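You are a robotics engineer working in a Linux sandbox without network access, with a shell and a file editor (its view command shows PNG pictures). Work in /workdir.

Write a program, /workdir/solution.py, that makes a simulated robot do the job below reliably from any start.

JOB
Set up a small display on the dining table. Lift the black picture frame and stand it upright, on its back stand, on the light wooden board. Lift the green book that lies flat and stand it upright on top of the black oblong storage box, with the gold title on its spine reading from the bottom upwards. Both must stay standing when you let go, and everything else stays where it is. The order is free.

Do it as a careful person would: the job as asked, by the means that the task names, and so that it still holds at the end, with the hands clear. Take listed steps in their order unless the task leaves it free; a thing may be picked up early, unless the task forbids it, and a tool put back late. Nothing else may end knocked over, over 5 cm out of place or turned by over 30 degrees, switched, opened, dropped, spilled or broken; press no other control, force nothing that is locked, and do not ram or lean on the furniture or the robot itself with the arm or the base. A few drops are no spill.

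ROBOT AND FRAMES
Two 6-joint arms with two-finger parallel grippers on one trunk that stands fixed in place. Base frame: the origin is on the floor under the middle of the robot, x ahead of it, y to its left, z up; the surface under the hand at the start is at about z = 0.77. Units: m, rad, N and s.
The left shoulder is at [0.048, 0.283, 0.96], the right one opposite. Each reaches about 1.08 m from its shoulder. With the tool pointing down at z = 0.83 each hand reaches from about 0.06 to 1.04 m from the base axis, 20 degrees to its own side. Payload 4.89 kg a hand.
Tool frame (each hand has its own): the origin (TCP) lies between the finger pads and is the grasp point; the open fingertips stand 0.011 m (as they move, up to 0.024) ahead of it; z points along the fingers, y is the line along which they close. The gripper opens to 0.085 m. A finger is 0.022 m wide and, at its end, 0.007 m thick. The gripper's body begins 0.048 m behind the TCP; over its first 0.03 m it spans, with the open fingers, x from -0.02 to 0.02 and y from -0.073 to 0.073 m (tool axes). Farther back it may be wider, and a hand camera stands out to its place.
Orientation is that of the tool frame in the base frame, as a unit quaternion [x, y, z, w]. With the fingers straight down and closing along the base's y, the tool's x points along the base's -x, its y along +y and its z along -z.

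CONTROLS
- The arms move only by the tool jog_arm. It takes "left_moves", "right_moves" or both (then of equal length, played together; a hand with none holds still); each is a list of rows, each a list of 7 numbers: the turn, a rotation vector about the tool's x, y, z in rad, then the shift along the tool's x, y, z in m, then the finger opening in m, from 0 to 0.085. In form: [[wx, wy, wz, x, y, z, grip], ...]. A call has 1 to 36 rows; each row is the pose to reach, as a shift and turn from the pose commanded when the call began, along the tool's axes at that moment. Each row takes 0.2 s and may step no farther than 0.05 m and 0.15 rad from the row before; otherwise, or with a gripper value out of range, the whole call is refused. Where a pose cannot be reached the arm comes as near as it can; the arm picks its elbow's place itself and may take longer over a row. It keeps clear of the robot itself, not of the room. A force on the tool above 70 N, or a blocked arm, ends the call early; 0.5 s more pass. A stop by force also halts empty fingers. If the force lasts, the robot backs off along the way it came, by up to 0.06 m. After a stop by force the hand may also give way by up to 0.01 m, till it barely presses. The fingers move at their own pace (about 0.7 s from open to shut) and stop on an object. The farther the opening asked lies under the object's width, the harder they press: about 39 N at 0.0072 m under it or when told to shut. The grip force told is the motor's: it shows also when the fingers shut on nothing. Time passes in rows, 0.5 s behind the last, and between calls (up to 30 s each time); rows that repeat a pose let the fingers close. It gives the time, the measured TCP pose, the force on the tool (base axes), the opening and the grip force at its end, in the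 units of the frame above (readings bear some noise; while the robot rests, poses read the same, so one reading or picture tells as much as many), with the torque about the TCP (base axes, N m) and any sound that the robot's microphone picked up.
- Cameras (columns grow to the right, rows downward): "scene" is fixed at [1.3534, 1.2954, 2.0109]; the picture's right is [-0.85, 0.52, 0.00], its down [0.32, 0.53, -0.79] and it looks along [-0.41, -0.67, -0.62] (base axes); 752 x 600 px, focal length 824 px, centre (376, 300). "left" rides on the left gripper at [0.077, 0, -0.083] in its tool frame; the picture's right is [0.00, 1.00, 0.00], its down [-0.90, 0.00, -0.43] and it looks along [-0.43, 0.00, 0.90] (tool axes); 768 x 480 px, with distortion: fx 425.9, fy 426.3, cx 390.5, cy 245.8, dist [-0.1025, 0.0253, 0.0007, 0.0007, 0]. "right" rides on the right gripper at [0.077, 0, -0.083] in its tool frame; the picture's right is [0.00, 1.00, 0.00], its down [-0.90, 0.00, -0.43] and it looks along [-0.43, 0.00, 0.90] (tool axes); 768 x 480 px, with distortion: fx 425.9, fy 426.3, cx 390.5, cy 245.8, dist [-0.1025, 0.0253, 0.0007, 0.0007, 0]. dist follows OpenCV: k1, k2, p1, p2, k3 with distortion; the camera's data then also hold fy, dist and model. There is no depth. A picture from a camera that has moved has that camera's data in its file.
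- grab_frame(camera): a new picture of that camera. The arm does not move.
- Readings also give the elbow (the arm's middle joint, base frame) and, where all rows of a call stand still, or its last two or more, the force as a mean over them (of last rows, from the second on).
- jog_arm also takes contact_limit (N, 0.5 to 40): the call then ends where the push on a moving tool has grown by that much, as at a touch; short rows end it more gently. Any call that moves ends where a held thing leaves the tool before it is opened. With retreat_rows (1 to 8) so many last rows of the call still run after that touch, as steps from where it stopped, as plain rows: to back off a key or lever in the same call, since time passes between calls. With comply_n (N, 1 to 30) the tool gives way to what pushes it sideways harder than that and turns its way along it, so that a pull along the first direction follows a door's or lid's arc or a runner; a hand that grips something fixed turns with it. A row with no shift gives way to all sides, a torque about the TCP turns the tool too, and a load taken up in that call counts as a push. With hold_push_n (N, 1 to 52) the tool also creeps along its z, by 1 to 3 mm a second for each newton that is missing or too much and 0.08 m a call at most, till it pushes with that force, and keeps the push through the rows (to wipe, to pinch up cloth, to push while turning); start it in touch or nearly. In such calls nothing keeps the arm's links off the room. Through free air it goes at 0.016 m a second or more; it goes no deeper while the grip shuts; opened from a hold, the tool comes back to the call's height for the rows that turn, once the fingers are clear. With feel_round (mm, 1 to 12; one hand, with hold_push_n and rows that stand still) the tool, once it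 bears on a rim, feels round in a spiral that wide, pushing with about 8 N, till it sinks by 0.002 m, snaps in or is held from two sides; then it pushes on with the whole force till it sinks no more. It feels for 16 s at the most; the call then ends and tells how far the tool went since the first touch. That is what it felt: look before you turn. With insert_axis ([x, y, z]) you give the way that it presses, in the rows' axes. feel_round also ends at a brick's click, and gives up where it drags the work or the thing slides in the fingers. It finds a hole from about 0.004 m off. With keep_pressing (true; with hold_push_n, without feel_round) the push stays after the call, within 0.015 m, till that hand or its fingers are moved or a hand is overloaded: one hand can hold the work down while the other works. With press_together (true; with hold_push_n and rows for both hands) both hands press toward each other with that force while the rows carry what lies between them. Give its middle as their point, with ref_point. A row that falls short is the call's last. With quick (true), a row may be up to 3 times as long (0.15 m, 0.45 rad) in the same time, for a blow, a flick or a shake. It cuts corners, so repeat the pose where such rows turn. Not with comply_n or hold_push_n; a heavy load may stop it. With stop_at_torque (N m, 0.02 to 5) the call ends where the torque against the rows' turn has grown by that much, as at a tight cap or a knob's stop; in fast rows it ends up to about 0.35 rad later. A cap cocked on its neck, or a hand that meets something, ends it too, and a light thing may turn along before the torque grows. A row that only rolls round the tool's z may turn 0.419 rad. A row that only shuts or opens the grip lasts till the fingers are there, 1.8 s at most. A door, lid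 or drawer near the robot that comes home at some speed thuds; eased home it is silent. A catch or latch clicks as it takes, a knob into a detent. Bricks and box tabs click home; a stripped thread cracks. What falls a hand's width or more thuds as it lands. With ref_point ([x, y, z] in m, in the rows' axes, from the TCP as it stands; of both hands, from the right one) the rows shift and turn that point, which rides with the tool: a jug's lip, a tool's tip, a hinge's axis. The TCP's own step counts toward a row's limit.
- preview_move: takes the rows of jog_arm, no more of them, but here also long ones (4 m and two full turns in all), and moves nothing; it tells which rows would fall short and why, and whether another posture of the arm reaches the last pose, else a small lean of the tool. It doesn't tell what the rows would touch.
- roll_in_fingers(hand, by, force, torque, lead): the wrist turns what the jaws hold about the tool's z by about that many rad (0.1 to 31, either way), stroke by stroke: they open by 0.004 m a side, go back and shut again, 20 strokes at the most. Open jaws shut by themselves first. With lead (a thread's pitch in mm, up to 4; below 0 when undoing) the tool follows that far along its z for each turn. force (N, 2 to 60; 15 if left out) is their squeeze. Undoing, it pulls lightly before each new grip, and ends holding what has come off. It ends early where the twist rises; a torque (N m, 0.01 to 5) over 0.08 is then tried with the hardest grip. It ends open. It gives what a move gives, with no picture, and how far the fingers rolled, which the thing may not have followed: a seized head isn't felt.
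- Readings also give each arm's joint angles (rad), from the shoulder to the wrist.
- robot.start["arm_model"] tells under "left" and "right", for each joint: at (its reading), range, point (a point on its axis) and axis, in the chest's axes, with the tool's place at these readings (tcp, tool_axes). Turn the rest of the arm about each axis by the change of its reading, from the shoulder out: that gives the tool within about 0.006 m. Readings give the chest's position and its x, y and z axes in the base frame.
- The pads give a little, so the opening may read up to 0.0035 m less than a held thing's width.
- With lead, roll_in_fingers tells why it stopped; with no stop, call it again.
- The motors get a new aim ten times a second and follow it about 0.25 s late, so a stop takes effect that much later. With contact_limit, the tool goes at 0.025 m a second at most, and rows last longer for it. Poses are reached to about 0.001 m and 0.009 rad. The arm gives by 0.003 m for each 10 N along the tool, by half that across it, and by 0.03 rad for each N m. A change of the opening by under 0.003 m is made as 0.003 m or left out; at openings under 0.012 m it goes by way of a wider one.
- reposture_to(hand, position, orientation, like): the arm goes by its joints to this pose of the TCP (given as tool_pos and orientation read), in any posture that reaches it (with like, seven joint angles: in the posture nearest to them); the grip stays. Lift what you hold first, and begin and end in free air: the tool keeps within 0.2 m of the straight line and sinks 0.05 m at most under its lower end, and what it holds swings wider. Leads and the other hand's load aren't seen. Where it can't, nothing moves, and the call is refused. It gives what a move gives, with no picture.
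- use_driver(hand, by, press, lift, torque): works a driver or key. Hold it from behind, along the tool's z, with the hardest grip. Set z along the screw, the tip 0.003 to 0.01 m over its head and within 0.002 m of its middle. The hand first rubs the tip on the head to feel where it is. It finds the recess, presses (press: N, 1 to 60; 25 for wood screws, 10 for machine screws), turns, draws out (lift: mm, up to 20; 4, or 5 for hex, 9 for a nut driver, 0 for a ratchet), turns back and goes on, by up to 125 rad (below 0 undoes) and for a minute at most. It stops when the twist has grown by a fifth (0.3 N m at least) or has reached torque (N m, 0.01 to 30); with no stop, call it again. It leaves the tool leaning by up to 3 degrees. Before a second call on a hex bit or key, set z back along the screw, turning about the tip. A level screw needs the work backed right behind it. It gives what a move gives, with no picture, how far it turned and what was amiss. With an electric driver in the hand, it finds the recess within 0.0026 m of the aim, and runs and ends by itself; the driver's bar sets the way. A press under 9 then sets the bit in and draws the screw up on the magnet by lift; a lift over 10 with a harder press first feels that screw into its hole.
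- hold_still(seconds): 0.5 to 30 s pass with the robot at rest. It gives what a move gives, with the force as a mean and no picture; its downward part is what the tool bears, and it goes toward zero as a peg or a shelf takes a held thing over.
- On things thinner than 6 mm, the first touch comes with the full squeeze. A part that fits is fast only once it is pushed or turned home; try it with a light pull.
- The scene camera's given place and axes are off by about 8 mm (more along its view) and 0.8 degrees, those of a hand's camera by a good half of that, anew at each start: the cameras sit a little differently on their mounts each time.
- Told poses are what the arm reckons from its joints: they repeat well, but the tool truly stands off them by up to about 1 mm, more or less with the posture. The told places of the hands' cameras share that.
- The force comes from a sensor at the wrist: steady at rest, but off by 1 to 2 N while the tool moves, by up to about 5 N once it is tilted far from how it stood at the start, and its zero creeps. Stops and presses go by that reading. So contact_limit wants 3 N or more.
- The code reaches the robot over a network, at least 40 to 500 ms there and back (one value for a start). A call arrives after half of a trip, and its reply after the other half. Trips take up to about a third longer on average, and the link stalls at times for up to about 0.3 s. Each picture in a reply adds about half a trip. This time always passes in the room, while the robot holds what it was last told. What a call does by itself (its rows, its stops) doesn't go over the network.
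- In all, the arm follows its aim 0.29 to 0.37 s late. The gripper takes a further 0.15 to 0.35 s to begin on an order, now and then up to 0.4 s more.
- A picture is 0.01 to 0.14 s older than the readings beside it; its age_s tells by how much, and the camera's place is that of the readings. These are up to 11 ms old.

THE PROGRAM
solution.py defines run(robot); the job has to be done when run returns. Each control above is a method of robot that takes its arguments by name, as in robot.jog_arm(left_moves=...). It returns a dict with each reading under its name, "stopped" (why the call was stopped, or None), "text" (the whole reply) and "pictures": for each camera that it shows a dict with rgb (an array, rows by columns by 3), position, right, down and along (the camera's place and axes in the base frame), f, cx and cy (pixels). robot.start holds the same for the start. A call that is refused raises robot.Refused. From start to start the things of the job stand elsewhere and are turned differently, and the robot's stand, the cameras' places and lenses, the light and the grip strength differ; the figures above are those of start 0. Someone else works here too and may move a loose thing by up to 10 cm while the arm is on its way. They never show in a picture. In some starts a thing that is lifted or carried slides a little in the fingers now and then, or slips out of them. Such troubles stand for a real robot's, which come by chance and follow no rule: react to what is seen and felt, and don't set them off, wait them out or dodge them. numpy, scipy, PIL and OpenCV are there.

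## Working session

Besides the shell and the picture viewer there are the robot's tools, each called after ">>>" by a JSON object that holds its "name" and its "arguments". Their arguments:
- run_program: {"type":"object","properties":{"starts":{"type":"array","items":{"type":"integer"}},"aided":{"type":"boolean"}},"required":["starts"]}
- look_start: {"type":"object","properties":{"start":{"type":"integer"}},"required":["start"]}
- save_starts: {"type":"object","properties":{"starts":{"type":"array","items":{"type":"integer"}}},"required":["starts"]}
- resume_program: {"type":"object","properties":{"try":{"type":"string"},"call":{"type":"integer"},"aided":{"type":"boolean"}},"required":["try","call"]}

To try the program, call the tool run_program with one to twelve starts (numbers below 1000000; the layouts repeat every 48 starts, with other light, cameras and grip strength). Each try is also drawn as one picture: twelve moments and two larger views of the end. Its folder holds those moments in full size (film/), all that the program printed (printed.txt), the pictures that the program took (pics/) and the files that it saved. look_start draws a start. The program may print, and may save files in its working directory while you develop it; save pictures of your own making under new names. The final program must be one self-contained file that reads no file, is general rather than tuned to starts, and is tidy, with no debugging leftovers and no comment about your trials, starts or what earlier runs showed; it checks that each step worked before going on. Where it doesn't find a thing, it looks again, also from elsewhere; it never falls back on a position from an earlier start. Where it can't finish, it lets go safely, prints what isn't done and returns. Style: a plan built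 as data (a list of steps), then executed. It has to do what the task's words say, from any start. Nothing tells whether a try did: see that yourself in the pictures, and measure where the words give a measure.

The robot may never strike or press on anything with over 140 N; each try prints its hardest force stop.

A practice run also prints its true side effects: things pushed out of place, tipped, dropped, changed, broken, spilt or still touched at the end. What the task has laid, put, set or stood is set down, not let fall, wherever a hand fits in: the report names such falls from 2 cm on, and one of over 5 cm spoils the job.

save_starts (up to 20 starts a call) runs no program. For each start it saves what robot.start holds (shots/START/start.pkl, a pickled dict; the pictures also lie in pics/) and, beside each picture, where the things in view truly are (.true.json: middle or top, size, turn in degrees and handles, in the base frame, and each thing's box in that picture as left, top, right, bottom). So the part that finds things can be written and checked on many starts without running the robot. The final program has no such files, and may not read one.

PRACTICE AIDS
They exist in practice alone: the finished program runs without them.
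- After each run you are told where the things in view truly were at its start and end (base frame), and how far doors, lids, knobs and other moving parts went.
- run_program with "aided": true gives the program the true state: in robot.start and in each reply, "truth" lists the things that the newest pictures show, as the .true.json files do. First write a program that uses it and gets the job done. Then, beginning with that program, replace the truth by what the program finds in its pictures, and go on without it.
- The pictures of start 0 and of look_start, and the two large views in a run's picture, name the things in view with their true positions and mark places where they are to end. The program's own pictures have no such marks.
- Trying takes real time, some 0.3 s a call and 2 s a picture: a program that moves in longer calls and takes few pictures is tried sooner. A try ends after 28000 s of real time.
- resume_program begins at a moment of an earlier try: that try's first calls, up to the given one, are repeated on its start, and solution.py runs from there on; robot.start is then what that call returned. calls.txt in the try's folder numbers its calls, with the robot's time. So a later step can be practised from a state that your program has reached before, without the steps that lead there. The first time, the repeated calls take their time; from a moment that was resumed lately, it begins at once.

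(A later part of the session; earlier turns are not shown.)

```bash
cd /workdir/dev; ls -la . parts; cat parts/10_geometry.py parts/15_things.py
```

```text
.:
total 26804
drwxr-xr-x 3 agent agent    4096 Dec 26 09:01 .
drwxr-xr-x 7 agent agent    4096 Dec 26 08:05 ..
-rw-r--r-- 1 agent agent   38566 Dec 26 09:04 _all.py
-rw-r--r-- 1 agent agent    5711 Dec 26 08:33 aided1.py
-rw-r--r-- 1 agent agent    1950 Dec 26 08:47 col.py
-rw-r--r-- 1 agent agent    2324 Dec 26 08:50 data.py
-rw-r--r-- 1 agent agent    4418 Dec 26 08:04 exp1.py
-rw-r--r-- 1 agent agent    1280 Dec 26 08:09 exp2.py
-rw-r--r-- 1 agent agent     952 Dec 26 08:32 exp3.py
-rw-r--r-- 1 agent agent    2940 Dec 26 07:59 kin0.py
-rw-r--r-- 1 agent agent    1647 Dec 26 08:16 lib.py
-rw-r--r-- 1 agent agent     589 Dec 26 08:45 mont.py
-rw-r--r-- 1 agent agent     778 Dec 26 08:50 p1.py
-rw-r--r-- 1 agent agent    1860 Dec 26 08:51 p2.py
-rw-r--r-- 1 agent agent    2098 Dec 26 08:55 p3.py
-rw-r--r-- 1 agent agent     857 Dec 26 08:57 p4.py
-rw-r--r-- 1 agent agent    1425 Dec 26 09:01 p5.py
drwxr-xr-x 2 agent agent    4096 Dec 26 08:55 parts
-rw-r--r-- 1 agent agent    1227 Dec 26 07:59 reach.py
-rw-r--r-- 1 agent agent 3748702 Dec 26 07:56 sheet0.png
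-rw-r--r-- 1 agent agent 3878487 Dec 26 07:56 sheet1.png
-rw-r--r-- 1 agent agent 4043802 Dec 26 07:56 sheet2.png
-rw-r--r-- 1 agent agent 3772622 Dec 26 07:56 sheet3.png
-rw-r--r-- 1 agent agent 3760558 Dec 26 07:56 sheet4.png
-rw-r--r-- 1 agent agent 4113461 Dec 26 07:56 sheet5.png
-rw-r--r-- 1 agent agent     798 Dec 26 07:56 summ.py
-rw-r--r-- 1 agent agent     961 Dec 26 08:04 t1.py
-rw-r--r-- 1 agent agent    1194 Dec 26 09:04 t2.py
-rw-r--r-- 1 agent agent     870 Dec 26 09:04 t3.py
-rw-r--r-- 1 agent agent    1380 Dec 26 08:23 t4.py
-rw-r--r-- 1 agent agent     626 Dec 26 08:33 t5.py
-rw-r--r-- 1 agent agent     633 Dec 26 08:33 t6.py
-rw-r--r-- 1 agent agent  685803 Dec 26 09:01 v.png
-rw-r--r-- 1 agent agent 3262538 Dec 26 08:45 v1.png
-rw-r--r-- 1 agent agent     805 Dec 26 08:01 z.py
-rw-r--r-- 1 agent agent    1044 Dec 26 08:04 z2.py

parts:
total 76
drwxr-xr-x 2 agent agent  4096 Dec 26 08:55 .
drwxr-xr-x 3 agent agent  4096 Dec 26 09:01 ..
-rw-r--r-- 1 agent agent  3657 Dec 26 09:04 10_geometry.py
-rw-r--r-- 1 agent agent  2125 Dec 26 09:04 15_things.py
-rw-r--r-- 1 agent agent 11747 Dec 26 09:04 20_arm.py
-rw-r--r-- 1 agent agent  4671 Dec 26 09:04 30_rig.py
-rw-r--r-- 1 agent agent 16366 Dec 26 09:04 40_plans.py
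-rw-r--r-- 1 agent agent  9307 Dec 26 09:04 50_view.py
-rw-r--r-- 1 agent agent  8209 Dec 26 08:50 60_sight.py
"""Stand the picture frame on the board, and the book on the storage box with its title reading upward.

The things are found by fitting their outlines to the pictures of all three cameras, and are looked at again
before each move that depends on them. PLAN, at the end of the file, lists the steps.
"""
import itertools
from collections import namedtuple

import cv2
import numpy as np
from scipy.linalg import block_diag
from scipy.spatial.transform import Rotation

X, Y, UP = np.eye(3)
TABLE_Z = 0.77
OPEN = 0.085


# ---------------------------------------------------------------- geometry

def pose(rotation=np.eye(3), place=(0, 0, 0)):
    result = np.eye(4)
    result[:3, :3], result[:3, 3] = rotation, place
    return result


def shift(offset):
    return pose(place=offset)


def turn(axis, angle, about=(0, 0, 0)):
    rotation = Rotation.from_rotvec(np.asarray(axis, float) * angle).as_matrix()
    return pose(rotation, about - rotation @ about)


def inverse(p):
    return pose(p[:3, :3].T, -p[:3, :3].T @ p[:3, 3])


def apply(p, points):
    """Carry points (k, 3) by one pose or by a stack of poses."""
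    return np.asarray(points, float) @ np.swapaxes(p[..., :3, :3], -1, -2) + p[..., None, :3, 3]


def unit(v):
    return v / np.maximum(np.linalg.norm(v, axis=-1, keepdims=True), 1e-12)


def rotvec(p):
    return Rotation.from_matrix(p[..., :3, :3]).as_rotvec()


def gap(a, b):
    """Distance and angle between two poses."""
    return np.linalg.norm(a[:3, 3] - b[:3, 3]), np.linalg.norm(rotvec(inverse(a) @ b))


def line(a, b, step=0.015, swing=0.06):
    """Poses from a (left out) straight to b."""
    distance, angle = gap(a, b)
    count = max(1, int(np.ceil(max(distance / step, angle / swing))))
    t = np.arange(1, count + 1)[:, None] / count
    result = np.tile(np.eye(4), (count, 1, 1))
    result[:, :3, :3] = a[:3, :3] @ Rotation.from_rotvec(t * rotvec(inverse(a) @ b)).as_matrix()
    result[:, :3, 3] = a[:3, 3] + t * (b[:3, 3] - a[:3, 3])
    return result


def polyline(*poses):
    return np.concatenate([poses[0][None]] + [line(a, b) for a, b in zip(poses, poses[1:])])


def filled(rows, step):
    """Rows of numbers with as many more between them as keep each change under the step."""
    return np.vstack([rows[0]] + [np.linspace(a, b, int(np.abs((b - a) / step).max()) + 2)[1:]
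                                  for a, b in zip(rows, rows[1:])])


def backed(tool, distance):
    return tool @ shift((0, 0, -distance))


def raised(p, height):
    return shift(UP * height) @ p


def heading(p):
    return np.arctan2(p[1, 0], p[0, 0])


def standing(x, y, z, yaw):
    return shift((x, y, z)) @ turn(UP, yaw)


def wrap(angle):
    return (angle + np.pi) % (2 * np.pi) - np.pi


class Block(namedtuple("Block", "pose half girth", defaults=(0.0,))):
    """A box, widened by girth round its own z: with no half width, a cylinder."""

    def distance(self, points):
        out = np.maximum(np.abs((points - self.pose[:3, 3]) @ self.pose[:3, :3]) - self.half, 0)
        return np.hypot(np.maximum(np.hypot(out[..., 0], out[..., 1]) - self.girth, 0), out[..., 2])

    def moved(self, p):
        return self._replace(pose=p @ self.pose)

    def corners(self):
        return apply(self.pose, np.array(list(itertools.product((-1, 1), repeat=3))) * self.half)

    def lattice(self, spacing=0.035):
        axes = [np.linspace(-h, h, int(np.ceil(2 * h / spacing)) + 1) for h in self.half]
        return apply(self.pose, list(itertools.product(*axes)))


def block(low, high):
    low, high = np.array(low, float), np.array(high, float)
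    return Block(shift((low + high) / 2), (high - low) / 2)


# ---------------------------------------------------------------- the things
# Each has its origin in the middle of its underside as it stands, z up, x along its width.
# The frame's back stand points along its +y. The book's title reads along its +z.

FRAME_HEIGHT, FRAME_DEPTH, FRAME_THICK = 0.33, 0.122, 0.022
BOOK_HEIGHT, BOOK_THICK = 0.2, 0.026
BOARD_TOP, BOX_TOP, CANISTER_TOP = 0.02, 0.125, 0.15
SHAPES = {
    "frame": [block((-0.145, -FRAME_THICK / 2, 0), (0.145, FRAME_THICK / 2, FRAME_HEIGHT)),
              block((-0.06, FRAME_THICK / 2, 0), (0.06, FRAME_DEPTH - FRAME_THICK / 2, 0.008))],
    "book": [block((-0.075, -BOOK_THICK / 2, 0), (0.075, BOOK_THICK / 2, BOOK_HEIGHT))],
    "board": [block((-0.15, -0.1, 0), (0.15, 0.1, BOARD_TOP))],
    "box": [block((-0.145, -0.12, 0), (0.145, 0.12, BOX_TOP))],
    "canister": [Block(shift(UP * CANISTER_TOP / 2), UP * CANISTER_TOP / 2, 0.05)],
}
# Other furniture stands beside the table, so the arms keep out of there.
BESIDE_TABLE = [block((0.62, 0.6, 0), (2, 2, 1.07)), block((0.35, 0.74, 0), (2, 2, 1.4)),
                block((-1, -2, 0), (2, -0.95, 2.5))]


def solids(world, without=()):
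    return [part.moved(place) for name, place in world.items() if name not in without for part in SHAPES[name]]


def corners(name, place):
    return apply(place, np.concatenate([part.corners() for part in SHAPES[name]]))


def middle(name, place):
    return (place @ SHAPES[name][0].pose)[:3, 3]


def underside(name, place):
    return corners(name, place)[:, 2].min()


def half_turned(name, place, axis):
    return place @ turn(axis, np.pi, SHAPES[name][0].pose[:3, 3])


def settled(name, place):
    """The pose set exactly on the level that the thing rests on; None if it leans or hangs."""
    axis = np.abs(place[2, :3]).argmax()
    lean = np.cross(place[:3, axis] * np.sign(place[2, axis]), UP)
    place = turn(lean, 1, middle(name, place)) @ place
    rise = min(TABLE_Z + np.array([0, BOARD_TOP, BOX_TOP, CANISTER_TOP]) - underside(name, place), key=abs)
    return raised(place, rise) if np.linalg.norm(lean) < 0.045 and abs(rise) < 0.007 else None
```

```bash
cd /workdir/dev; cat parts/20_arm.py parts/30_rig.py
```

```text
# ---------------------------------------------------------------- the arms' shape and reach

ROBOT_STAND = [block((-0.14, -0.58, 0.7), (0.2, 0.58, 0.80)),
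               Block(shift((-0.07, 0, 1.4)), np.array([0, 0, 0.7]), 0.04)]
# With the wrist straighter than this, the tool's pose hardly fixes the joints.
BENT = 0.36


def bent(q, side):
    """The same joint angles with the wrist just safely bent to one side."""
    return np.where(np.arange(6) == 4, np.copysign(BENT + 0.1, side), q)


def hand_spheres(opening):
    """Centres (tool frame) and radii of spheres that cover the gripper and its camera."""
    spheres = [(0, 0, z, 0.044) for z in (-0.20, -0.16, -0.122)]
    spheres += [(0.085, 0, -0.095, 0.022), (0.055, 0, -0.112, 0.014), (-0.044, 0, -0.107, 0.028),
                (0, 0, -0.07, 0.024)]
    for side in (-1, 1):
        spheres += [(0, side * 0.032, -0.075, 0.024), (0, side * (0.03 + 0.27 * opening), -0.062, 0.022),
                    (0, side * (0.012 + opening / 2), -0.034, 0.019),
                    (0, side * (0.006 + opening / 2), -0.012, 0.013),
                    (0, side * (0.003 + opening / 2), 0.008 - 0.09 * opening, 0.012)]
    spheres = np.array(spheres)
    return spheres[:, :3], spheres[:, 3]


class Arm:
    """Closed-form kinematics of one arm. The right arm is worked out as a mirrored left one."""

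    def __init__(self, name, start):
        model = start["arm_model"][name]
        points, axes, limits = (np.delete(np.array(model[key], float), 2, 0) for key in ("point", "axis", "range"))
        self.name = name
        self.mirror = np.array([1, 1 if name == "left" else -1, 1.0])
        self.base = (points[0] + start["chest position"]) * self.mirror
        self.low, self.high = limits[:, 0] + 0.04, limits[:, 1] - 0.04
        # The elbow is never quite straight, and neither it nor the wrist folds so far that the arm meets itself.
        self.low[2], self.high[2], self.low[4], self.high[4] = 0.12, 2.735, -2.58, 2.58
        self.upper = np.linalg.norm(np.cross(points[2] - points[1], axes[1]))
        self.fore = np.linalg.norm(np.cross(points[3] - points[2], axes[1]))
        self.inset = abs((points[4] - points[0]) @ axes[1])
        self.wrist = np.linalg.norm(points[5] - points[4] - ((points[5] - points[4]) @ axes[5]) * axes[5])
        self.hand = abs((model["tcp"] - points[4]) @ axes[5])

    def _chain(self, q):
        q1, q2, q3, q4, q5, q6 = np.atleast_2d(q).T[..., None]
        out, side = np.cos(q1) * X - np.sin(q1) * Y, np.sin(q1) * X + np.cos(q1) * Y
        pitch = q2 + q3 - q4
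        along, across = np.cos(pitch) * out - np.sin(pitch) * UP, np.sin(pitch) * out + np.cos(pitch) * UP
        elbow = self.base + self.upper * (np.sin(q2) * out + np.cos(q2) * UP)
        wrist = elbow + self.fore * (np.sin(q2 + q3) * out + np.cos(q2 + q3) * UP)
        centre = wrist - self.inset * side + self.wrist * along
        z = -np.cos(q5) * side - np.sin(q5) * across
        x = -np.cos(q6) * along + np.sin(q6) * np.cross(z, along)
        tool = np.tile(np.eye(4), (len(z), 1, 1))
        tool[:, :3, :3] = np.stack([x, np.cross(z, x), z], -1) * np.outer(self.mirror, self.mirror)
        tool[:, :3, 3] = (centre + self.hand * z) * self.mirror
        return tool, side, elbow, wrist, centre, along, z

    def tool(self, q):
        return self._chain(q)[0].reshape(np.shape(q)[:-1] + (4, 4))

    def outreach(self, q):
        """How far the wrist stands out from the arm's upright axis."""
        _, side, _, _, centre, _, _ = self._chain(q)
        return ((centre - self.base) * np.cross(side, UP)).sum(1)

    def joints(self, tools, bend):
        """Joint angles for a stack of tool poses, the wrist bent one way (+1) or the other; NaN out of reach."""
        rotation = tools[:, :3, :3] * np.outer(self.mirror, self.mirror)
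        x, z = rotation[:, :, 0], rotation[:, :, 2]
        centre = tools[:, :3, 3] * self.mirror - self.hand * z - self.base
        with np.errstate(invalid="ignore", divide="ignore"):
            q1 = -np.arctan2(centre[:, 1], centre[:, 0]) - np.arcsin(self.inset / np.hypot(*centre[:, :2].T))
            out = np.outer(np.cos(q1), X) - np.outer(np.sin(q1), Y)
            q5 = bend * np.arccos(np.clip(-(z * np.cross(UP, out)).sum(1), -1, 1))
            pitch = np.arctan2(-bend * (z * out).sum(1), -bend * z[:, 2])
            along = np.cos(pitch)[:, None] * out - np.outer(np.sin(pitch), UP)
            wrist = centre - self.wrist * along
            ahead, above = (wrist * out).sum(1), wrist[:, 2]
            q3 = np.arccos((ahead ** 2 + above ** 2 - self.upper ** 2 - self.fore ** 2) / (2 * self.upper * self.fore))
            q2 = np.arctan2(ahead, above) - np.arctan2(self.fore * np.sin(q3), self.upper + self.fore * np.cos(q3))
            q4 = (q2 + q3 - pitch - self.low[3]) % (2 * np.pi) + self.low[3]
            q6 = np.arctan2((x * np.cross(z, along)).sum(1), -(x * along).sum(1))
        q = np.stack([q1, q2, q3, q4, q5, q6], 1)
        q[~((q > self.low) & (q < self.high)).all(1)] = np.nan
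        return q

    def spheres(self, q, opening):
        """Tool poses, and the centres, radii and link numbers of spheres that cover the arm."""
        tool, side, elbow, wrist, centre, along, z = self._chain(q)
        base = self.base + 0 * side
        capsules = [(0, base - 0.1 * UP, base + 0.015 * UP, 0.064, 3),
                    (0, base - 0.05 * side, base - 0.155 * side, 0.062, 3),
                    (1, base - 0.138 * side, elbow - 0.138 * side, 0.052, 10),
                    (2, elbow - 0.147 * side, elbow - 0.01 * side, 0.058, 4),
                    (3, elbow - 0.007 * side, wrist - 0.007 * side, 0.042, 11),
                    (4, wrist + 0.013 * side, wrist - self.inset * side, 0.043, 5),
                    (4, centre - 0.115 * along, centre, 0.043, 4),
                    (5, centre - 0.02 * z, centre + 0.02 * z, 0.043, 2)]
        centres = [np.stack([a + t * (b - a) for t in np.linspace(0, 1, n)], 1) * self.mirror
                   for _, a, b, _, n in capsules]
        radii = [np.full(n, radius) for _, _, _, radius, n in capsules]
        links = [np.full(n, link) for link, _, _, _, n in capsules]
        on_hand, hand_radii = hand_spheres(opening)
        return (tool, np.concatenate(centres + [apply(tool, on_hand)], 1),
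                np.concatenate(radii + [hand_radii]), np.concatenate(links + [np.full(len(on_hand), 6)]))


def sphere_gap(centres_a, radii_a, centres_b, radii_b):
    squares = ((centres_a ** 2).sum(-1)[..., :, None] + (centres_b ** 2).sum(-1)[..., None, :]
               - 2 * centres_a @ np.swapaxes(centres_b, -1, -2))
    return (np.sqrt(np.maximum(squares, 0)) - radii_a[:, None] - radii_b).min((-1, -2))


class Space:
    """The room that one arm has among the obstacles and the other arm, with a load (tool-frame blocks) or none."""

    def __init__(self, arm, obstacles, other, opening=OPEN, load=(), floor=TABLE_Z):
        self.arm, self.obstacles, self.other = arm, obstacles + ROBOT_STAND + BESIDE_TABLE, other
        self.opening, self.floor = opening, floor
        self.load = np.concatenate([part.lattice() for part in load]) if load else np.zeros((0, 3))

    def clearance(self, q):
        """Least gap at each row of joint angles."""
        tool, centres, radii, links = self.arm.spheres(q, self.opening)
        centres = np.concatenate([centres, apply(tool, self.load)], 1)
        radii, links = np.append(radii, np.zeros(len(self.load))), np.append(links, np.full(len(self.load), 7))
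        moving, moving_radii = centres[:, links > 0], radii[links > 0]
        gaps = [(moving[..., 2] - moving_radii - self.floor).min(1), self.arm.outreach(q) - 0.06,
                sphere_gap(moving, moving_radii, *self.other) - 0.02]
        gaps += [(obstacle.distance(moving) - moving_radii).min(1) for obstacle in self.obstacles]
        for far, near in ((links >= 4, links <= 1), (links >= 6, np.isin(links, (2, 3))), (links == 7, links == 4)):
            if far.any():
                gaps.append(sphere_gap(centres[:, far], radii[far], centres[:, near], radii[near]))
        return np.min(gaps, 0)

    def follows(self, tools, bend, margin):
        """Joint angles along tool poses, or None if the arm can't follow them smoothly and keep the margin."""
        q = self.arm.joints(tools, bend)
        if np.isnan(q).any() or (np.abs(q[:, 4]) < BENT).any() or (np.abs(np.diff(q, axis=0)) > 0.4).any():
            return None
        return q if self.clearance(q).min() >= margin else None

    def leads_on(self, tools, bend, margin):
        """The same from where the arm is: if that is tight already, the way need only get no tighter."""
        start = self.arm.joints(tools[:1], bend)
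        return None if np.isnan(start).any() else self.follows(tools, bend, min(margin, self.clearance(start)[0] - 0.003))

    @staticmethod
    def legs(corners):
        """The corners of a way, with more of them so that a straight wrist is passed by that joint alone."""
        result = [corners[0]]
        for a, b in zip(corners, corners[1:]):
            if a[4] * b[4] < 0:
                crossing = a + (b - a) * a[4] / (a[4] - b[4])
                result += [bent(crossing, a[4]), bent(crossing, b[4])]
            result.append(b)
        return result

    def free(self, a, b, margin):
        if min(abs(a[4]), abs(b[4])) < BENT:
            return False
        q = filled(self.legs([a, b]), 0.04)
        return self.clearance(q[::5]).min() >= margin and self.clearance(q).min() >= margin

    def route(self, a, b, margin=0.03, tries=1500):
        """Joint-space corners of a free way from a to b (two trees grown toward each other), or None."""
        if abs(a[4]) < BENT:
            a = max(bent(a, 1), bent(a, -1), key=lambda q: min(margin, self.clearance(q)[0]) + 0.001 * q[4] * b[4])
        margin = min(margin, self.clearance([a, b]).min() - 0.003)
        if self.free(a, b, margin):
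            return self.legs([a, b])
        rng = np.random.default_rng(0)
        low = np.maximum(np.minimum(a, b) - 0.8, self.arm.low)
        high = np.minimum(np.maximum(a, b) + 0.8, self.arm.high)
        trees = [[[a]], [[b]]]
        for count in range(tries):
            grown, other = trees[count % 2], trees[1 - count % 2]
            aim = rng.uniform(low, high) if rng.random() < 0.5 else a + rng.random() * (b - a) + rng.normal(0, 0.4, 6)
            aim = np.clip(aim, low, high)
            way = min(grown, key=lambda w: np.linalg.norm(w[-1] - aim))
            new = way[-1] + (aim - way[-1]) * min(1, 0.6 / np.linalg.norm(aim - way[-1]))
            if not self.free(way[-1], new, margin):
                continue
            grown.append(way + [new])
            rest = min(other, key=lambda w: np.linalg.norm(w[-1] - new))
            if self.free(new, rest[-1], margin):
                whole = grown[-1] + rest[::-1]
                return self._shortened(self.legs(whole[::-1] if count % 2 else whole), margin, rng)
        return None

    def _shortened(self, corners, margin, rng):
        for _ in range(40):
            i, j = sorted(rng.choice(len(corners) - 1, 2, replace=False))
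            a = corners[i] + rng.random() * (corners[i + 1] - corners[i])
            b = corners[j] + rng.random() * (corners[j + 1] - corners[j])
            if self.free(a, b, margin):
                corners = corners[:i + 1] + self.legs([a, b]) + corners[j + 1:]
        kept = [0]
        while kept[-1] < len(corners) - 1:
            i = kept[-1]
            kept.append(next((j for j in range(len(corners) - 1, i + 1, -1)
                              if self.free(corners[i], corners[j], margin)), i + 1))
        return self.legs([corners[i] for i in kept])


# ---------------------------------------------------------------- moving the robot

Pace = namedtuple("Pace", "step swing")
BRISK, STEADY, GENTLE, CREEP = Pace(0.04, 0.12), Pace(0.018, 0.075), Pace(0.01, 0.04), Pace(0.004, 0.04)
OTHER = {"left": "right", "right": "left"}


class Trouble(Exception):
    """A step did not work out; the message says how."""


def camera_pose(picture):
    axes = np.column_stack([picture[key] for key in ("right", "down", "along")])
    return pose(Rotation.from_matrix(axes).as_matrix(), picture["position"])


class Rig:
    """The robot with its latest readings, moved along paths of joint angles."""

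    def __init__(self, robot):
        self.robot, self.reading = robot, robot.start
        self.arms = {hand: Arm(hand, robot.start) for hand in ("left", "right")}
        self.opening = dict.fromkeys(self.arms, OPEN)
        self.mounts = {hand: inverse(self.tool(hand)) @ camera_pose(robot.start["pictures"][hand]) for hand in self.arms}

    def tool(self, hand):
        return pose(Rotation.from_quat(self.reading[hand + "_orientation"]).as_matrix(),
                    self.reading[hand + "_tool_pos"])

    def joints(self, hand):
        return np.delete(self.reading[hand + "_joint angles"], 2)

    def bend(self, hand):
        return 1 if self.joints(hand)[4] > 0 else -1

    def width(self, hand):
        return self.reading[hand + "_gripper_width"]

    def spheres(self, hand):
        _, centres, radii, _ = self.arms[hand].spheres(self.joints(hand), self.width(hand))
        return centres[0], radii

    def _jog(self, hand, tools, openings=None, **options):
        relative = inverse(self.tool(hand)) @ tools
        if openings is None:
            openings = np.full(len(tools), self.opening[hand])
        rows = np.column_stack([rotvec(relative), relative[:, :3, 3], openings])
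        try:
            self.reading = self.robot.jog_arm(**{hand + "_moves": rows.tolist()}, **options)
        except self.robot.Refused as refusal:
            raise Trouble(f"a move of the {hand} arm was refused: {refusal}") from refusal
        return self.reading["stopped"]

    def follow(self, hand, q, pace, **options):
        """Run along joint angles, easing in and out. Returns why it stopped early, or None."""
        arm = self.arms[hand]
        q = filled(np.vstack([self.joints(hand), q]), 0.02)
        tools = arm.tool(q)
        steps = np.linalg.inv(tools[:-1]) @ tools[1:]
        rows = np.max([np.linalg.norm(steps[:, :3, 3], axis=1) / pace.step,
                       np.linalg.norm(rotvec(steps), axis=1) / pace.swing,
                       np.abs(np.diff(q, axis=0)).max(1) / (1.3 * pace.swing)], 0)
        clock = np.concatenate([[0], np.cumsum(rows + 1e-6)])
        begin = 0.0
        while begin < clock[-1]:
            end = clock[-1]
            if end - begin > 32:
                # A call must not end where the wrist is straight: there its way on is ambiguous.
                ends = clock[(clock > begin + 8) & (clock < min(begin + 32, end - 4)) & (np.abs(q[:, 4]) > BENT)]
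                end = ends[-1] if len(ends) else begin + 32
            count = int(np.ceil(end - begin)) + 2
            speed = np.minimum(np.minimum(np.arange(1, count + 1), np.arange(count, 0, -1)) / 3, 1)
            moments = begin + (end - begin) * np.cumsum(speed) / speed.sum()
            aims = np.column_stack([np.interp(moments, clock, angle) for angle in q.T])
            stopped = self._jog(hand, arm.tool(aims), **options)
            if stopped:
                return stopped
            if np.abs(self.joints(hand) - aims[-1]).max() > 0.25 or gap(self.tool(hand), arm.tool(aims[-1]))[0] > 0.015:
                return "the arm left its way"
            begin = end
        return None

    def go(self, hand, q, pace, **options):
        stopped = self.follow(hand, q, pace, **options)
        if stopped:
            raise Trouble(f"the {hand} arm stopped: {stopped}")

    def straight(self, hand, tool):
        """Joint angles along a straight way from here to a tool pose."""
        q = self.arms[hand].joints(line(self.tool(hand), tool), self.bend(hand))
        if np.isnan(q).any():
            raise Trouble(f"the {hand} arm can't reach there")
        return q

    def set_fingers(self, hand, opening, rows=1):
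        """Bring the fingers to an opening, spread over so many rows, and let them settle."""
        ramp = np.linspace(self.width(hand), opening, rows + 1)[1:]
        self.opening[hand] = opening
        openings = np.clip(np.concatenate([ramp, [opening] * 2]), 0, OPEN)
        self._jog(hand, np.tile(self.tool(hand), (len(openings), 1, 1)), openings)
```

```bash
cd /workdir/dev; cat parts/40_plans.py
```

```text
# ---------------------------------------------------------------- planning the handling

GRIP_DEPTH = 0.021
HOVER = {"frame": 0.03, "book": 0.045}
SKIM = 0.008
MARGIN = 0.012

# key: which of the grips it is; enter: joint angles from the waiting pose to the thing; grip: the tool's pose in the
# thing's frame once the fingers are shut; tip: joint angles that tilt the thing first, the fingers narrowed round it.
Pick = namedtuple("Pick", "key enter grip tip narrow", defaults=(None, None))


def pinch(place, slant, roll):
    """Tool pose that closes across a thing's y and points down its z, slanted toward its x."""
    y, z = roll * Y, np.sin(slant) * X - np.cos(slant) * UP
    return pose(np.stack([np.cross(y, z), y, z], 1), place)


def top_grips(height):
    """Grips over the middle of the top edge: from anywhere else a thing would swivel between the pads."""
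    for slant in (0, 5, -5, 10, -10, 15, -15, 22, -22, 30, -30, 37, -37):
        for roll in (1, -1):
            if abs(slant) < 25 or roll * slant < 0:
                yield (slant, roll), pinch(UP * (height - GRIP_DEPTH), np.radians(slant), roll)


def straddling_width(tool):
    """Opening at which fingers that lean across the frame's top bar are clear of it (tool in its frame), or None."""
    for opening in np.arange(FRAME_THICK, OPEN - 0.004, 0.002):
        tip = 0.024 - 0.013 * (opening / OPEN) ** 2
        pads = apply(tool, list(itertools.product((-0.011, 0.011), (-opening / 2, opening / 2),
                                                  np.linspace(-0.045, tip, 16))))
        if np.abs(pads[pads[:, 2] < FRAME_HEIGHT, 1]).min() > FRAME_THICK / 2 + 0.003:
            return opening + 0.004
    return None


class Planner:
    """Ways for one hand to handle one thing, in the world as last seen. Where there is none, a method gives None."""

    def __init__(self, rig, world, hand, name=None):
        self.world, self.name, self.arm, self.other = world, name, rig.arms[hand], rig.spheres(OTHER[hand])
        self.room = Space(self.arm, solids(world), self.other)
        self.around = Space(self.arm, solids(world, (name,)), self.other)

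    def laden(self, grip, floor=TABLE_Z):
        load = [part.moved(inverse(grip)) for part in SHAPES[self.name]]
        return Space(self.arm, solids(self.world, (self.name,)), self.other, 0.025, load, floor)

    def homeward(self, place):
        return unit((self.arm.base * self.arm.mirror - place[:3, 3]) * (1, 1, 0))

    def plain_pick(self, key, place, grip, bend=1, back_off=0.07):
        enter = self.around.follows(polyline(backed(place @ grip, back_off), place @ grip), bend, MARGIN)
        return None if enter is None else Pick(key, enter, grip)

    def leaves(self, tool, bend):
        """Joint angles that take the open hand off the thing."""
        for distance, onward in itertools.product((0.07, 0.045, 0.038), (self.homeward(tool) + 0.3 * UP, UP)):
            clear = backed(tool, distance / max(-tool[2, 2], 0.8))
            way = self.around.leads_on(polyline(tool, clear, shift(0.05 * onward) @ clear), bend, MARGIN)
            if way is not None:
                return way
        return None

    def stands(self, goal, grip):
        """Whether the thing can be let down on a goal, and left there."""
        tool = goal @ grip
        down = self.around.follows(polyline(raised(tool, HOVER[self.name]), tool), 1, MARGIN)
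        return down is not None and self.leaves(tool, 1) is not None


class FramePlanner(Planner):
    """The frame is taken by its top bar and carried upright, a little higher than the board."""

    def tipping_picks(self, key, grip, lean):
        """For a frame too far off for an upright hand: straddle its top bar leaning, then tip it toward the robot."""
        frame = self.world["frame"]
        side = np.sign(self.homeward(frame) @ frame[:3, 1])
        edge = Y * (FRAME_DEPTH - FRAME_THICK / 2 if side > 0 else -FRAME_THICK / 2)
        leaning = turn(X, -side * lean, grip[:3, 3]) @ grip
        enter = self.around.follows(polyline(raised(backed(frame @ leaning, 0.05), 0.03), frame @ leaning), 1, MARGIN)
        if enter is None or (narrow := straddling_width(leaning)) is None:
            return
        for tilt in np.radians(np.arange(5, 31, 3)):
            tools = [frame @ turn(X, -side * tilt * t, edge) @ turn(X, -side * lean * (1 - t), grip[:3, 3]) @ grip
                     for t in np.linspace(0, 1, 25)]
            if (tip := self.around.follows(np.array(tools), 1, MARGIN)) is not None:
                yield Pick(key, enter, grip, tip, narrow)

    def picks(self, leans, favourite):
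        grips = {(slant, roll, lean): grip for lean in leans for (slant, roll), grip in top_grips(FRAME_HEIGHT)}
        for key in sorted(grips, key=lambda k: (k != favourite, abs(k[0]) + 2 * k[2] + 20 * (k[2] > 0))):
            if key[2]:
                yield from itertools.islice(self.tipping_picks(key, grips[key], np.radians(key[2])), 3)
            elif pick := self.plain_pick(key, self.world["frame"], grips[key]):
                yield pick

    def pick(self, favourite=None, leans=(0, 10, 18, 26, 34, 42)):
        """The most upright grip with which the frame can be brought all the way."""
        for pick in itertools.islice(self.picks(leans, favourite), 60):
            lift = self.lift(self.arm.tool((pick.enter if pick.tip is None else pick.tip)[-1]), pick.grip)
            if lift is not None and self.carry(self.arm.tool(lift[-1]), pick.grip, tries=14):
                return pick
        return None

    def corner_pick(self, favourite=None):
        """A grip on the nearer top corner, by which the frame can be drawn along its own width."""
        frame = self.world["frame"]
        side = np.sign(self.homeward(frame) @ frame[:3, 0])
        keys = sorted((k for k in itertools.product((35, 45, 55, 65), (side, -side)) if k[0] > 0),
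                      key=lambda k: k != favourite)
        for slant, roll in keys:
            grip = pinch((side * 0.12, 0, FRAME_HEIGHT - GRIP_DEPTH), np.radians(-side * slant), roll)
            pick = self.plain_pick((slant, roll), frame, grip, back_off=0.08)
            if pick and pick.enter[:, 2].min() > 0.25 and self.drawing(frame @ grip, grip) is not None:
                return pick
        return None

    def drawing(self, tool, grip):
        """Joint angles that draw the frame by its corner, raised a little, to where an upright hand gets at it."""
        frame, space = tool @ inverse(grip), self.laden(grip, TABLE_Z - 0.03)
        for slants, distance in itertools.product((16, 31), np.arange(0.06, 0.32, 0.03)):
            move = shift(np.sign(grip[0, 3]) * distance * frame[:3, 0])
            picks = (self.plain_pick(key, move @ frame, top) for key, top in top_grips(FRAME_HEIGHT)
                     if abs(key[0]) < slants)
            if any(pick and pick.enter[:, 2].min() > 0.4 for pick in picks):
                way = space.leads_on(polyline(tool, raised(tool, SKIM), raised(move @ tool, SKIM), move @ tool), 1, 0.02)
                if way is not None and self.leaves(move @ tool, 1) is not None:
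                    return way
        return None

    def lift(self, tool, grip):
        """Joint angles up to the height for carrying. A tilted frame can't stand, so it is righted first, low down."""
        frame, space = tool @ inverse(grip), self.laden(grip, TABLE_Z - 0.03)
        level, height = underside("frame", frame), TABLE_Z + BOARD_TOP + HOVER["frame"]
        for skim, distance in itertools.product((level + SKIM, height), np.arange(0, 0.31, 0.02)):
            upright = standing(*(frame[:3, 3] + distance * self.homeward(frame))[:2], height, heading(frame))
            if not self.arm.joints((upright @ grip)[None], 1)[0, 2] > 0.25:
                continue
            frames = [raised(place, skim - underside("frame", place)) for place in polyline(frame, upright)]
            way = space.leads_on(polyline(tool, *(np.array(frames) @ grip), upright @ grip), 1, MARGIN)
            if way is not None:
                return way
        return None

    def carry(self, tool, grip, tries=40):
        """From the lifted frame: joint angles to just over the board, and the frame's goal on it."""
        frame, space, rng = tool @ inverse(grip), self.laden(grip), np.random.default_rng(0)
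        hover, ends = HOVER["frame"], []
        lifted = raised(tool, max(0.0, TABLE_Z + BOARD_TOP + hover - underside("frame", frame)))
        for half_turn in (0, np.pi):
            goal = self.world["board"] @ turn(UP, half_turn) @ shift((0, (FRAME_THICK - FRAME_DEPTH) / 2, BOARD_TOP))
            if self.stands(goal, grip):
                # Of the two ways round, only one may stay within the range of the last joint.
                short = wrap(heading(goal) - heading(frame))
                ends += [(goal, swing) for swing in (short, short - np.sign(short) * 2 * np.pi) if abs(swing) < 4.8]
        here = np.append(frame[:2, 3], heading(frame))
        for attempt, (goal, swing) in itertools.product(range(tries), sorted(ends, key=lambda end: abs(end[1]))):
            # It is drawn in before it is turned, so that it sweeps nothing that stands farther out on the table.
            last = np.append(goal[:2, 3], here[2] + swing)
            first = here + (last - here) * (0.35, 0.35, 0)
            height = hover + (0.17 if attempt > 0.7 * tries else 0)
            if attempt:
                first[:2] += rng.normal(0, 0.06, 2)
                last[:2] += rng.normal(0, 0.1, 2)
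                first[0], last[0] = min(first[0], max(here[0] - 0.08, 0.8)), min(last[0], 0.85)
            stations = [standing(x, y, goal[2, 3] + height, yaw) @ grip for x, y, yaw in np.linspace(first, last, 4)]
            tools = polyline(lifted, *stations, raised(goal @ grip, height), raised(goal @ grip, hover))
            way = space.leads_on(tools, 1, 0.025 if attempt < tries / 2 else MARGIN)
            if way is not None:
                return way, goal
        return None


class BookPlanner(Planner):
    """The book is taken by the end that is to be its top. Its width stays level, so its weight never twists it."""

    def goals(self, grip):
        """Upright places on the box within reach, the most central and square ones first, with what each costs."""
        x, y, yaw = np.array(list(itertools.product(np.arange(-0.1, 0.101, 0.02), np.arange(-0.08, 0.081, 0.02),
                                                    np.radians(np.arange(0, 360, 15))))).T
        (long, short, _), (wide, thick, _) = SHAPES["box"][0].half, SHAPES["book"][0].half
        cos, sin = np.abs(np.cos(yaw)), np.abs(np.sin(yaw))
        rim = np.minimum(long - np.abs(x) - wide * cos - thick * sin, short - np.abs(y) - wide * sin - thick * cos)
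        goals = np.tile(np.eye(4), (len(x), 1, 1))
        goals[:, :3, :3] = Rotation.from_rotvec(np.outer(yaw, UP)).as_matrix()
        goals[:, :3, 3] = np.column_stack([x, y, np.full(len(x), BOX_TOP)])
        goals = self.world["box"] @ goals
        elbow = self.arm.joints(raised(goals @ grip, HOVER["book"] + 0.01), 1)[:, 2]
        cost = (np.hypot(x, y) + 0.015 * (cos * sin > 0.01) + 3 * np.maximum(0.04 - rim, 0)
                + 0.1 * np.maximum(0.45 - elbow, 0))
        usable = np.flatnonzero((rim > 0.022) & ~np.isnan(elbow))
        return [(cost[i], goals[i]) for i in usable[np.argsort(cost[usable])]]

    @staticmethod
    def attitude(tool, grip):
        """The gripped book as (x, y, z of the grip, heading of its width, its tilt about that)."""
        book = tool @ inverse(grip)
        unturned = turn(UP, -heading(book)) @ book
        return np.append(tool[:3, 3], [heading(book), np.arctan2(unturned[2, 1], unturned[2, 2])])

    @staticmethod
    def level_way(grip, *attitudes):
        steps = filled(attitudes, np.array([0.015, 0.015, 0.015, 0.05, 0.05]))
        return np.array([standing(*step[:4]) @ turn(X, step[4]) @ pose(grip[:3, :3]) for step in steps])

    def bend(self, tool):
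        """A hand that points about level reaches so near a book only with its wrist bent back."""
        return 1 if tool[2, 2] < -0.5 else -1

    def wrist_flip(self, tool, grip, rng):
        """One try at joint angles that bring the wrist over from bent back to bent forward."""
        space = self.laden(grip)
        roll = self.arm.joints(tool[None], -1)[0, 5]
        q1, q2, q3, pitch = rng.uniform((-0.45, -0.45, 1.5, 0), (0.35, 0.35, 2.4, 0.5))
        q = np.linspace((q1, q2, q3, q2 + q3 - np.pi / 2, -0.8, roll),
                        (q1, q2, q3, q2 + q3 - pitch, 0.8, roll + np.pi / 2 - pitch), 40)
        for _ in range(4):
            slope = [(self.arm.tool(q + nudge * np.eye(6)[5]) @ inverse(grip))[:, 2, 0] for nudge in (0, 1e-3)]
            q[:, 5] -= np.clip(1e-3 * slope[0] / (slope[1] - slope[0]), -0.5, 0.5)
        if not ((q > self.arm.low) & (q < self.arm.high)).all() or np.abs(np.diff(q, axis=0)).max() > 0.15:
            return None
        if space.clearance(q).min() < 0.035:
            return None
        here, there = self.attitude(tool, grip), self.attitude(self.arm.tool(q[0]), grip)
        there[3] = here[3] + wrap(there[3] - here[3])
        way = space.leads_on(self.level_way(grip, here, there), -1, 0.03)
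        return None if way is None or np.abs(way[-1] - q[0]).max() > 0.15 else np.vstack([way, q[1:]])

    def effort(self, q):
        """Low for a way that stays low, ends near the box and keeps well clear of everything."""
        places = self.arm.tool(q)[:, :3, 3]
        return (2 * places[:, 2].max() + np.linalg.norm(places[-1, :2] - self.world["box"][:2, 3])
                - 2 * min(0.08, self.around.clearance(q[-40:]).min()))

    def approach(self, tool, grip, goals):
        """From a tool pose with the wrist bent forward: joint angles to just over a goal, and that goal."""
        space, here = self.laden(grip), self.attitude(tool, grip)
        ranked = sorted(goals[:60], key=lambda g: g[0] + 0.012 * abs(wrap(heading(g[1]) - here[3])))
        for cost, goal in ranked[:8]:
            if cost > goals[0][0] + 0.04 or not self.stands(goal, grip):
                continue
            there = self.attitude(raised(goal @ grip, HOVER["book"]), grip)
            there[3] = here[3] + wrap(there[3] - here[3])
            hanging = here + (there - here) * (0.5, 0.5, 0, 0.5, 1)
            hanging[2] = max(there[2] + 0.02, min(here[2], there[2] + 0.1))
            for stations in ([hanging], []) if abs(here[4]) > 0.2 else ([], [hanging]):
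                if (way := space.leads_on(self.level_way(grip, here, *stations, there), 1, 0.03)) is not None:
                    return way, goal
        return None

    def lift(self, tool, grip):
        return self.around.leads_on(polyline(tool, raised(tool, HOVER["book"])), self.bend(tool), 0.005)

    def carry(self, tool, grip, tries=150):
        """From the lifted book: joint angles to just over the box, and the book's goal on it."""
        goals, rng = self.goals(grip), np.random.default_rng(0)
        if self.bend(tool) > 0:
            return self.approach(tool, grip, goals)
        flips = (self.wrist_flip(tool, grip, rng) for _ in range(tries if goals else 0))
        for flip in sorted(itertools.islice((q for q in flips if q is not None), 12), key=self.effort):
            if found := self.approach(self.arm.tool(flip[-1]), grip, goals):
                return np.vstack([flip, found[0]]), found[1]
        return None

    def pick(self, favourite=None):
        """The grip with which the book can be brought to the best place on the box."""
        book, picks = self.world["book"], []
        roomy = Space(self.arm, solids(self.world, ("book", "canister")), self.other)
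        for key, grip in top_grips(BOOK_HEIGHT):
            pick = self.plain_pick(key, book, grip, self.bend(book @ grip), 0.048)
            if pick and (goals := self.goals(grip)):
                tight = max(0.0, 0.04 - roomy.clearance(pick.enter).min())
                picks.append((goals[0][0] + 0.0005 * abs(key[0]) + tight - 0.03 * (key == favourite), pick))
        for _, pick in sorted(picks, key=lambda ranked: ranked[0]):
            lift = self.lift(book @ pick.grip, pick.grip)
            if lift is not None and self.carry(self.arm.tool(lift[-1]), pick.grip):
                return pick
        return None
```

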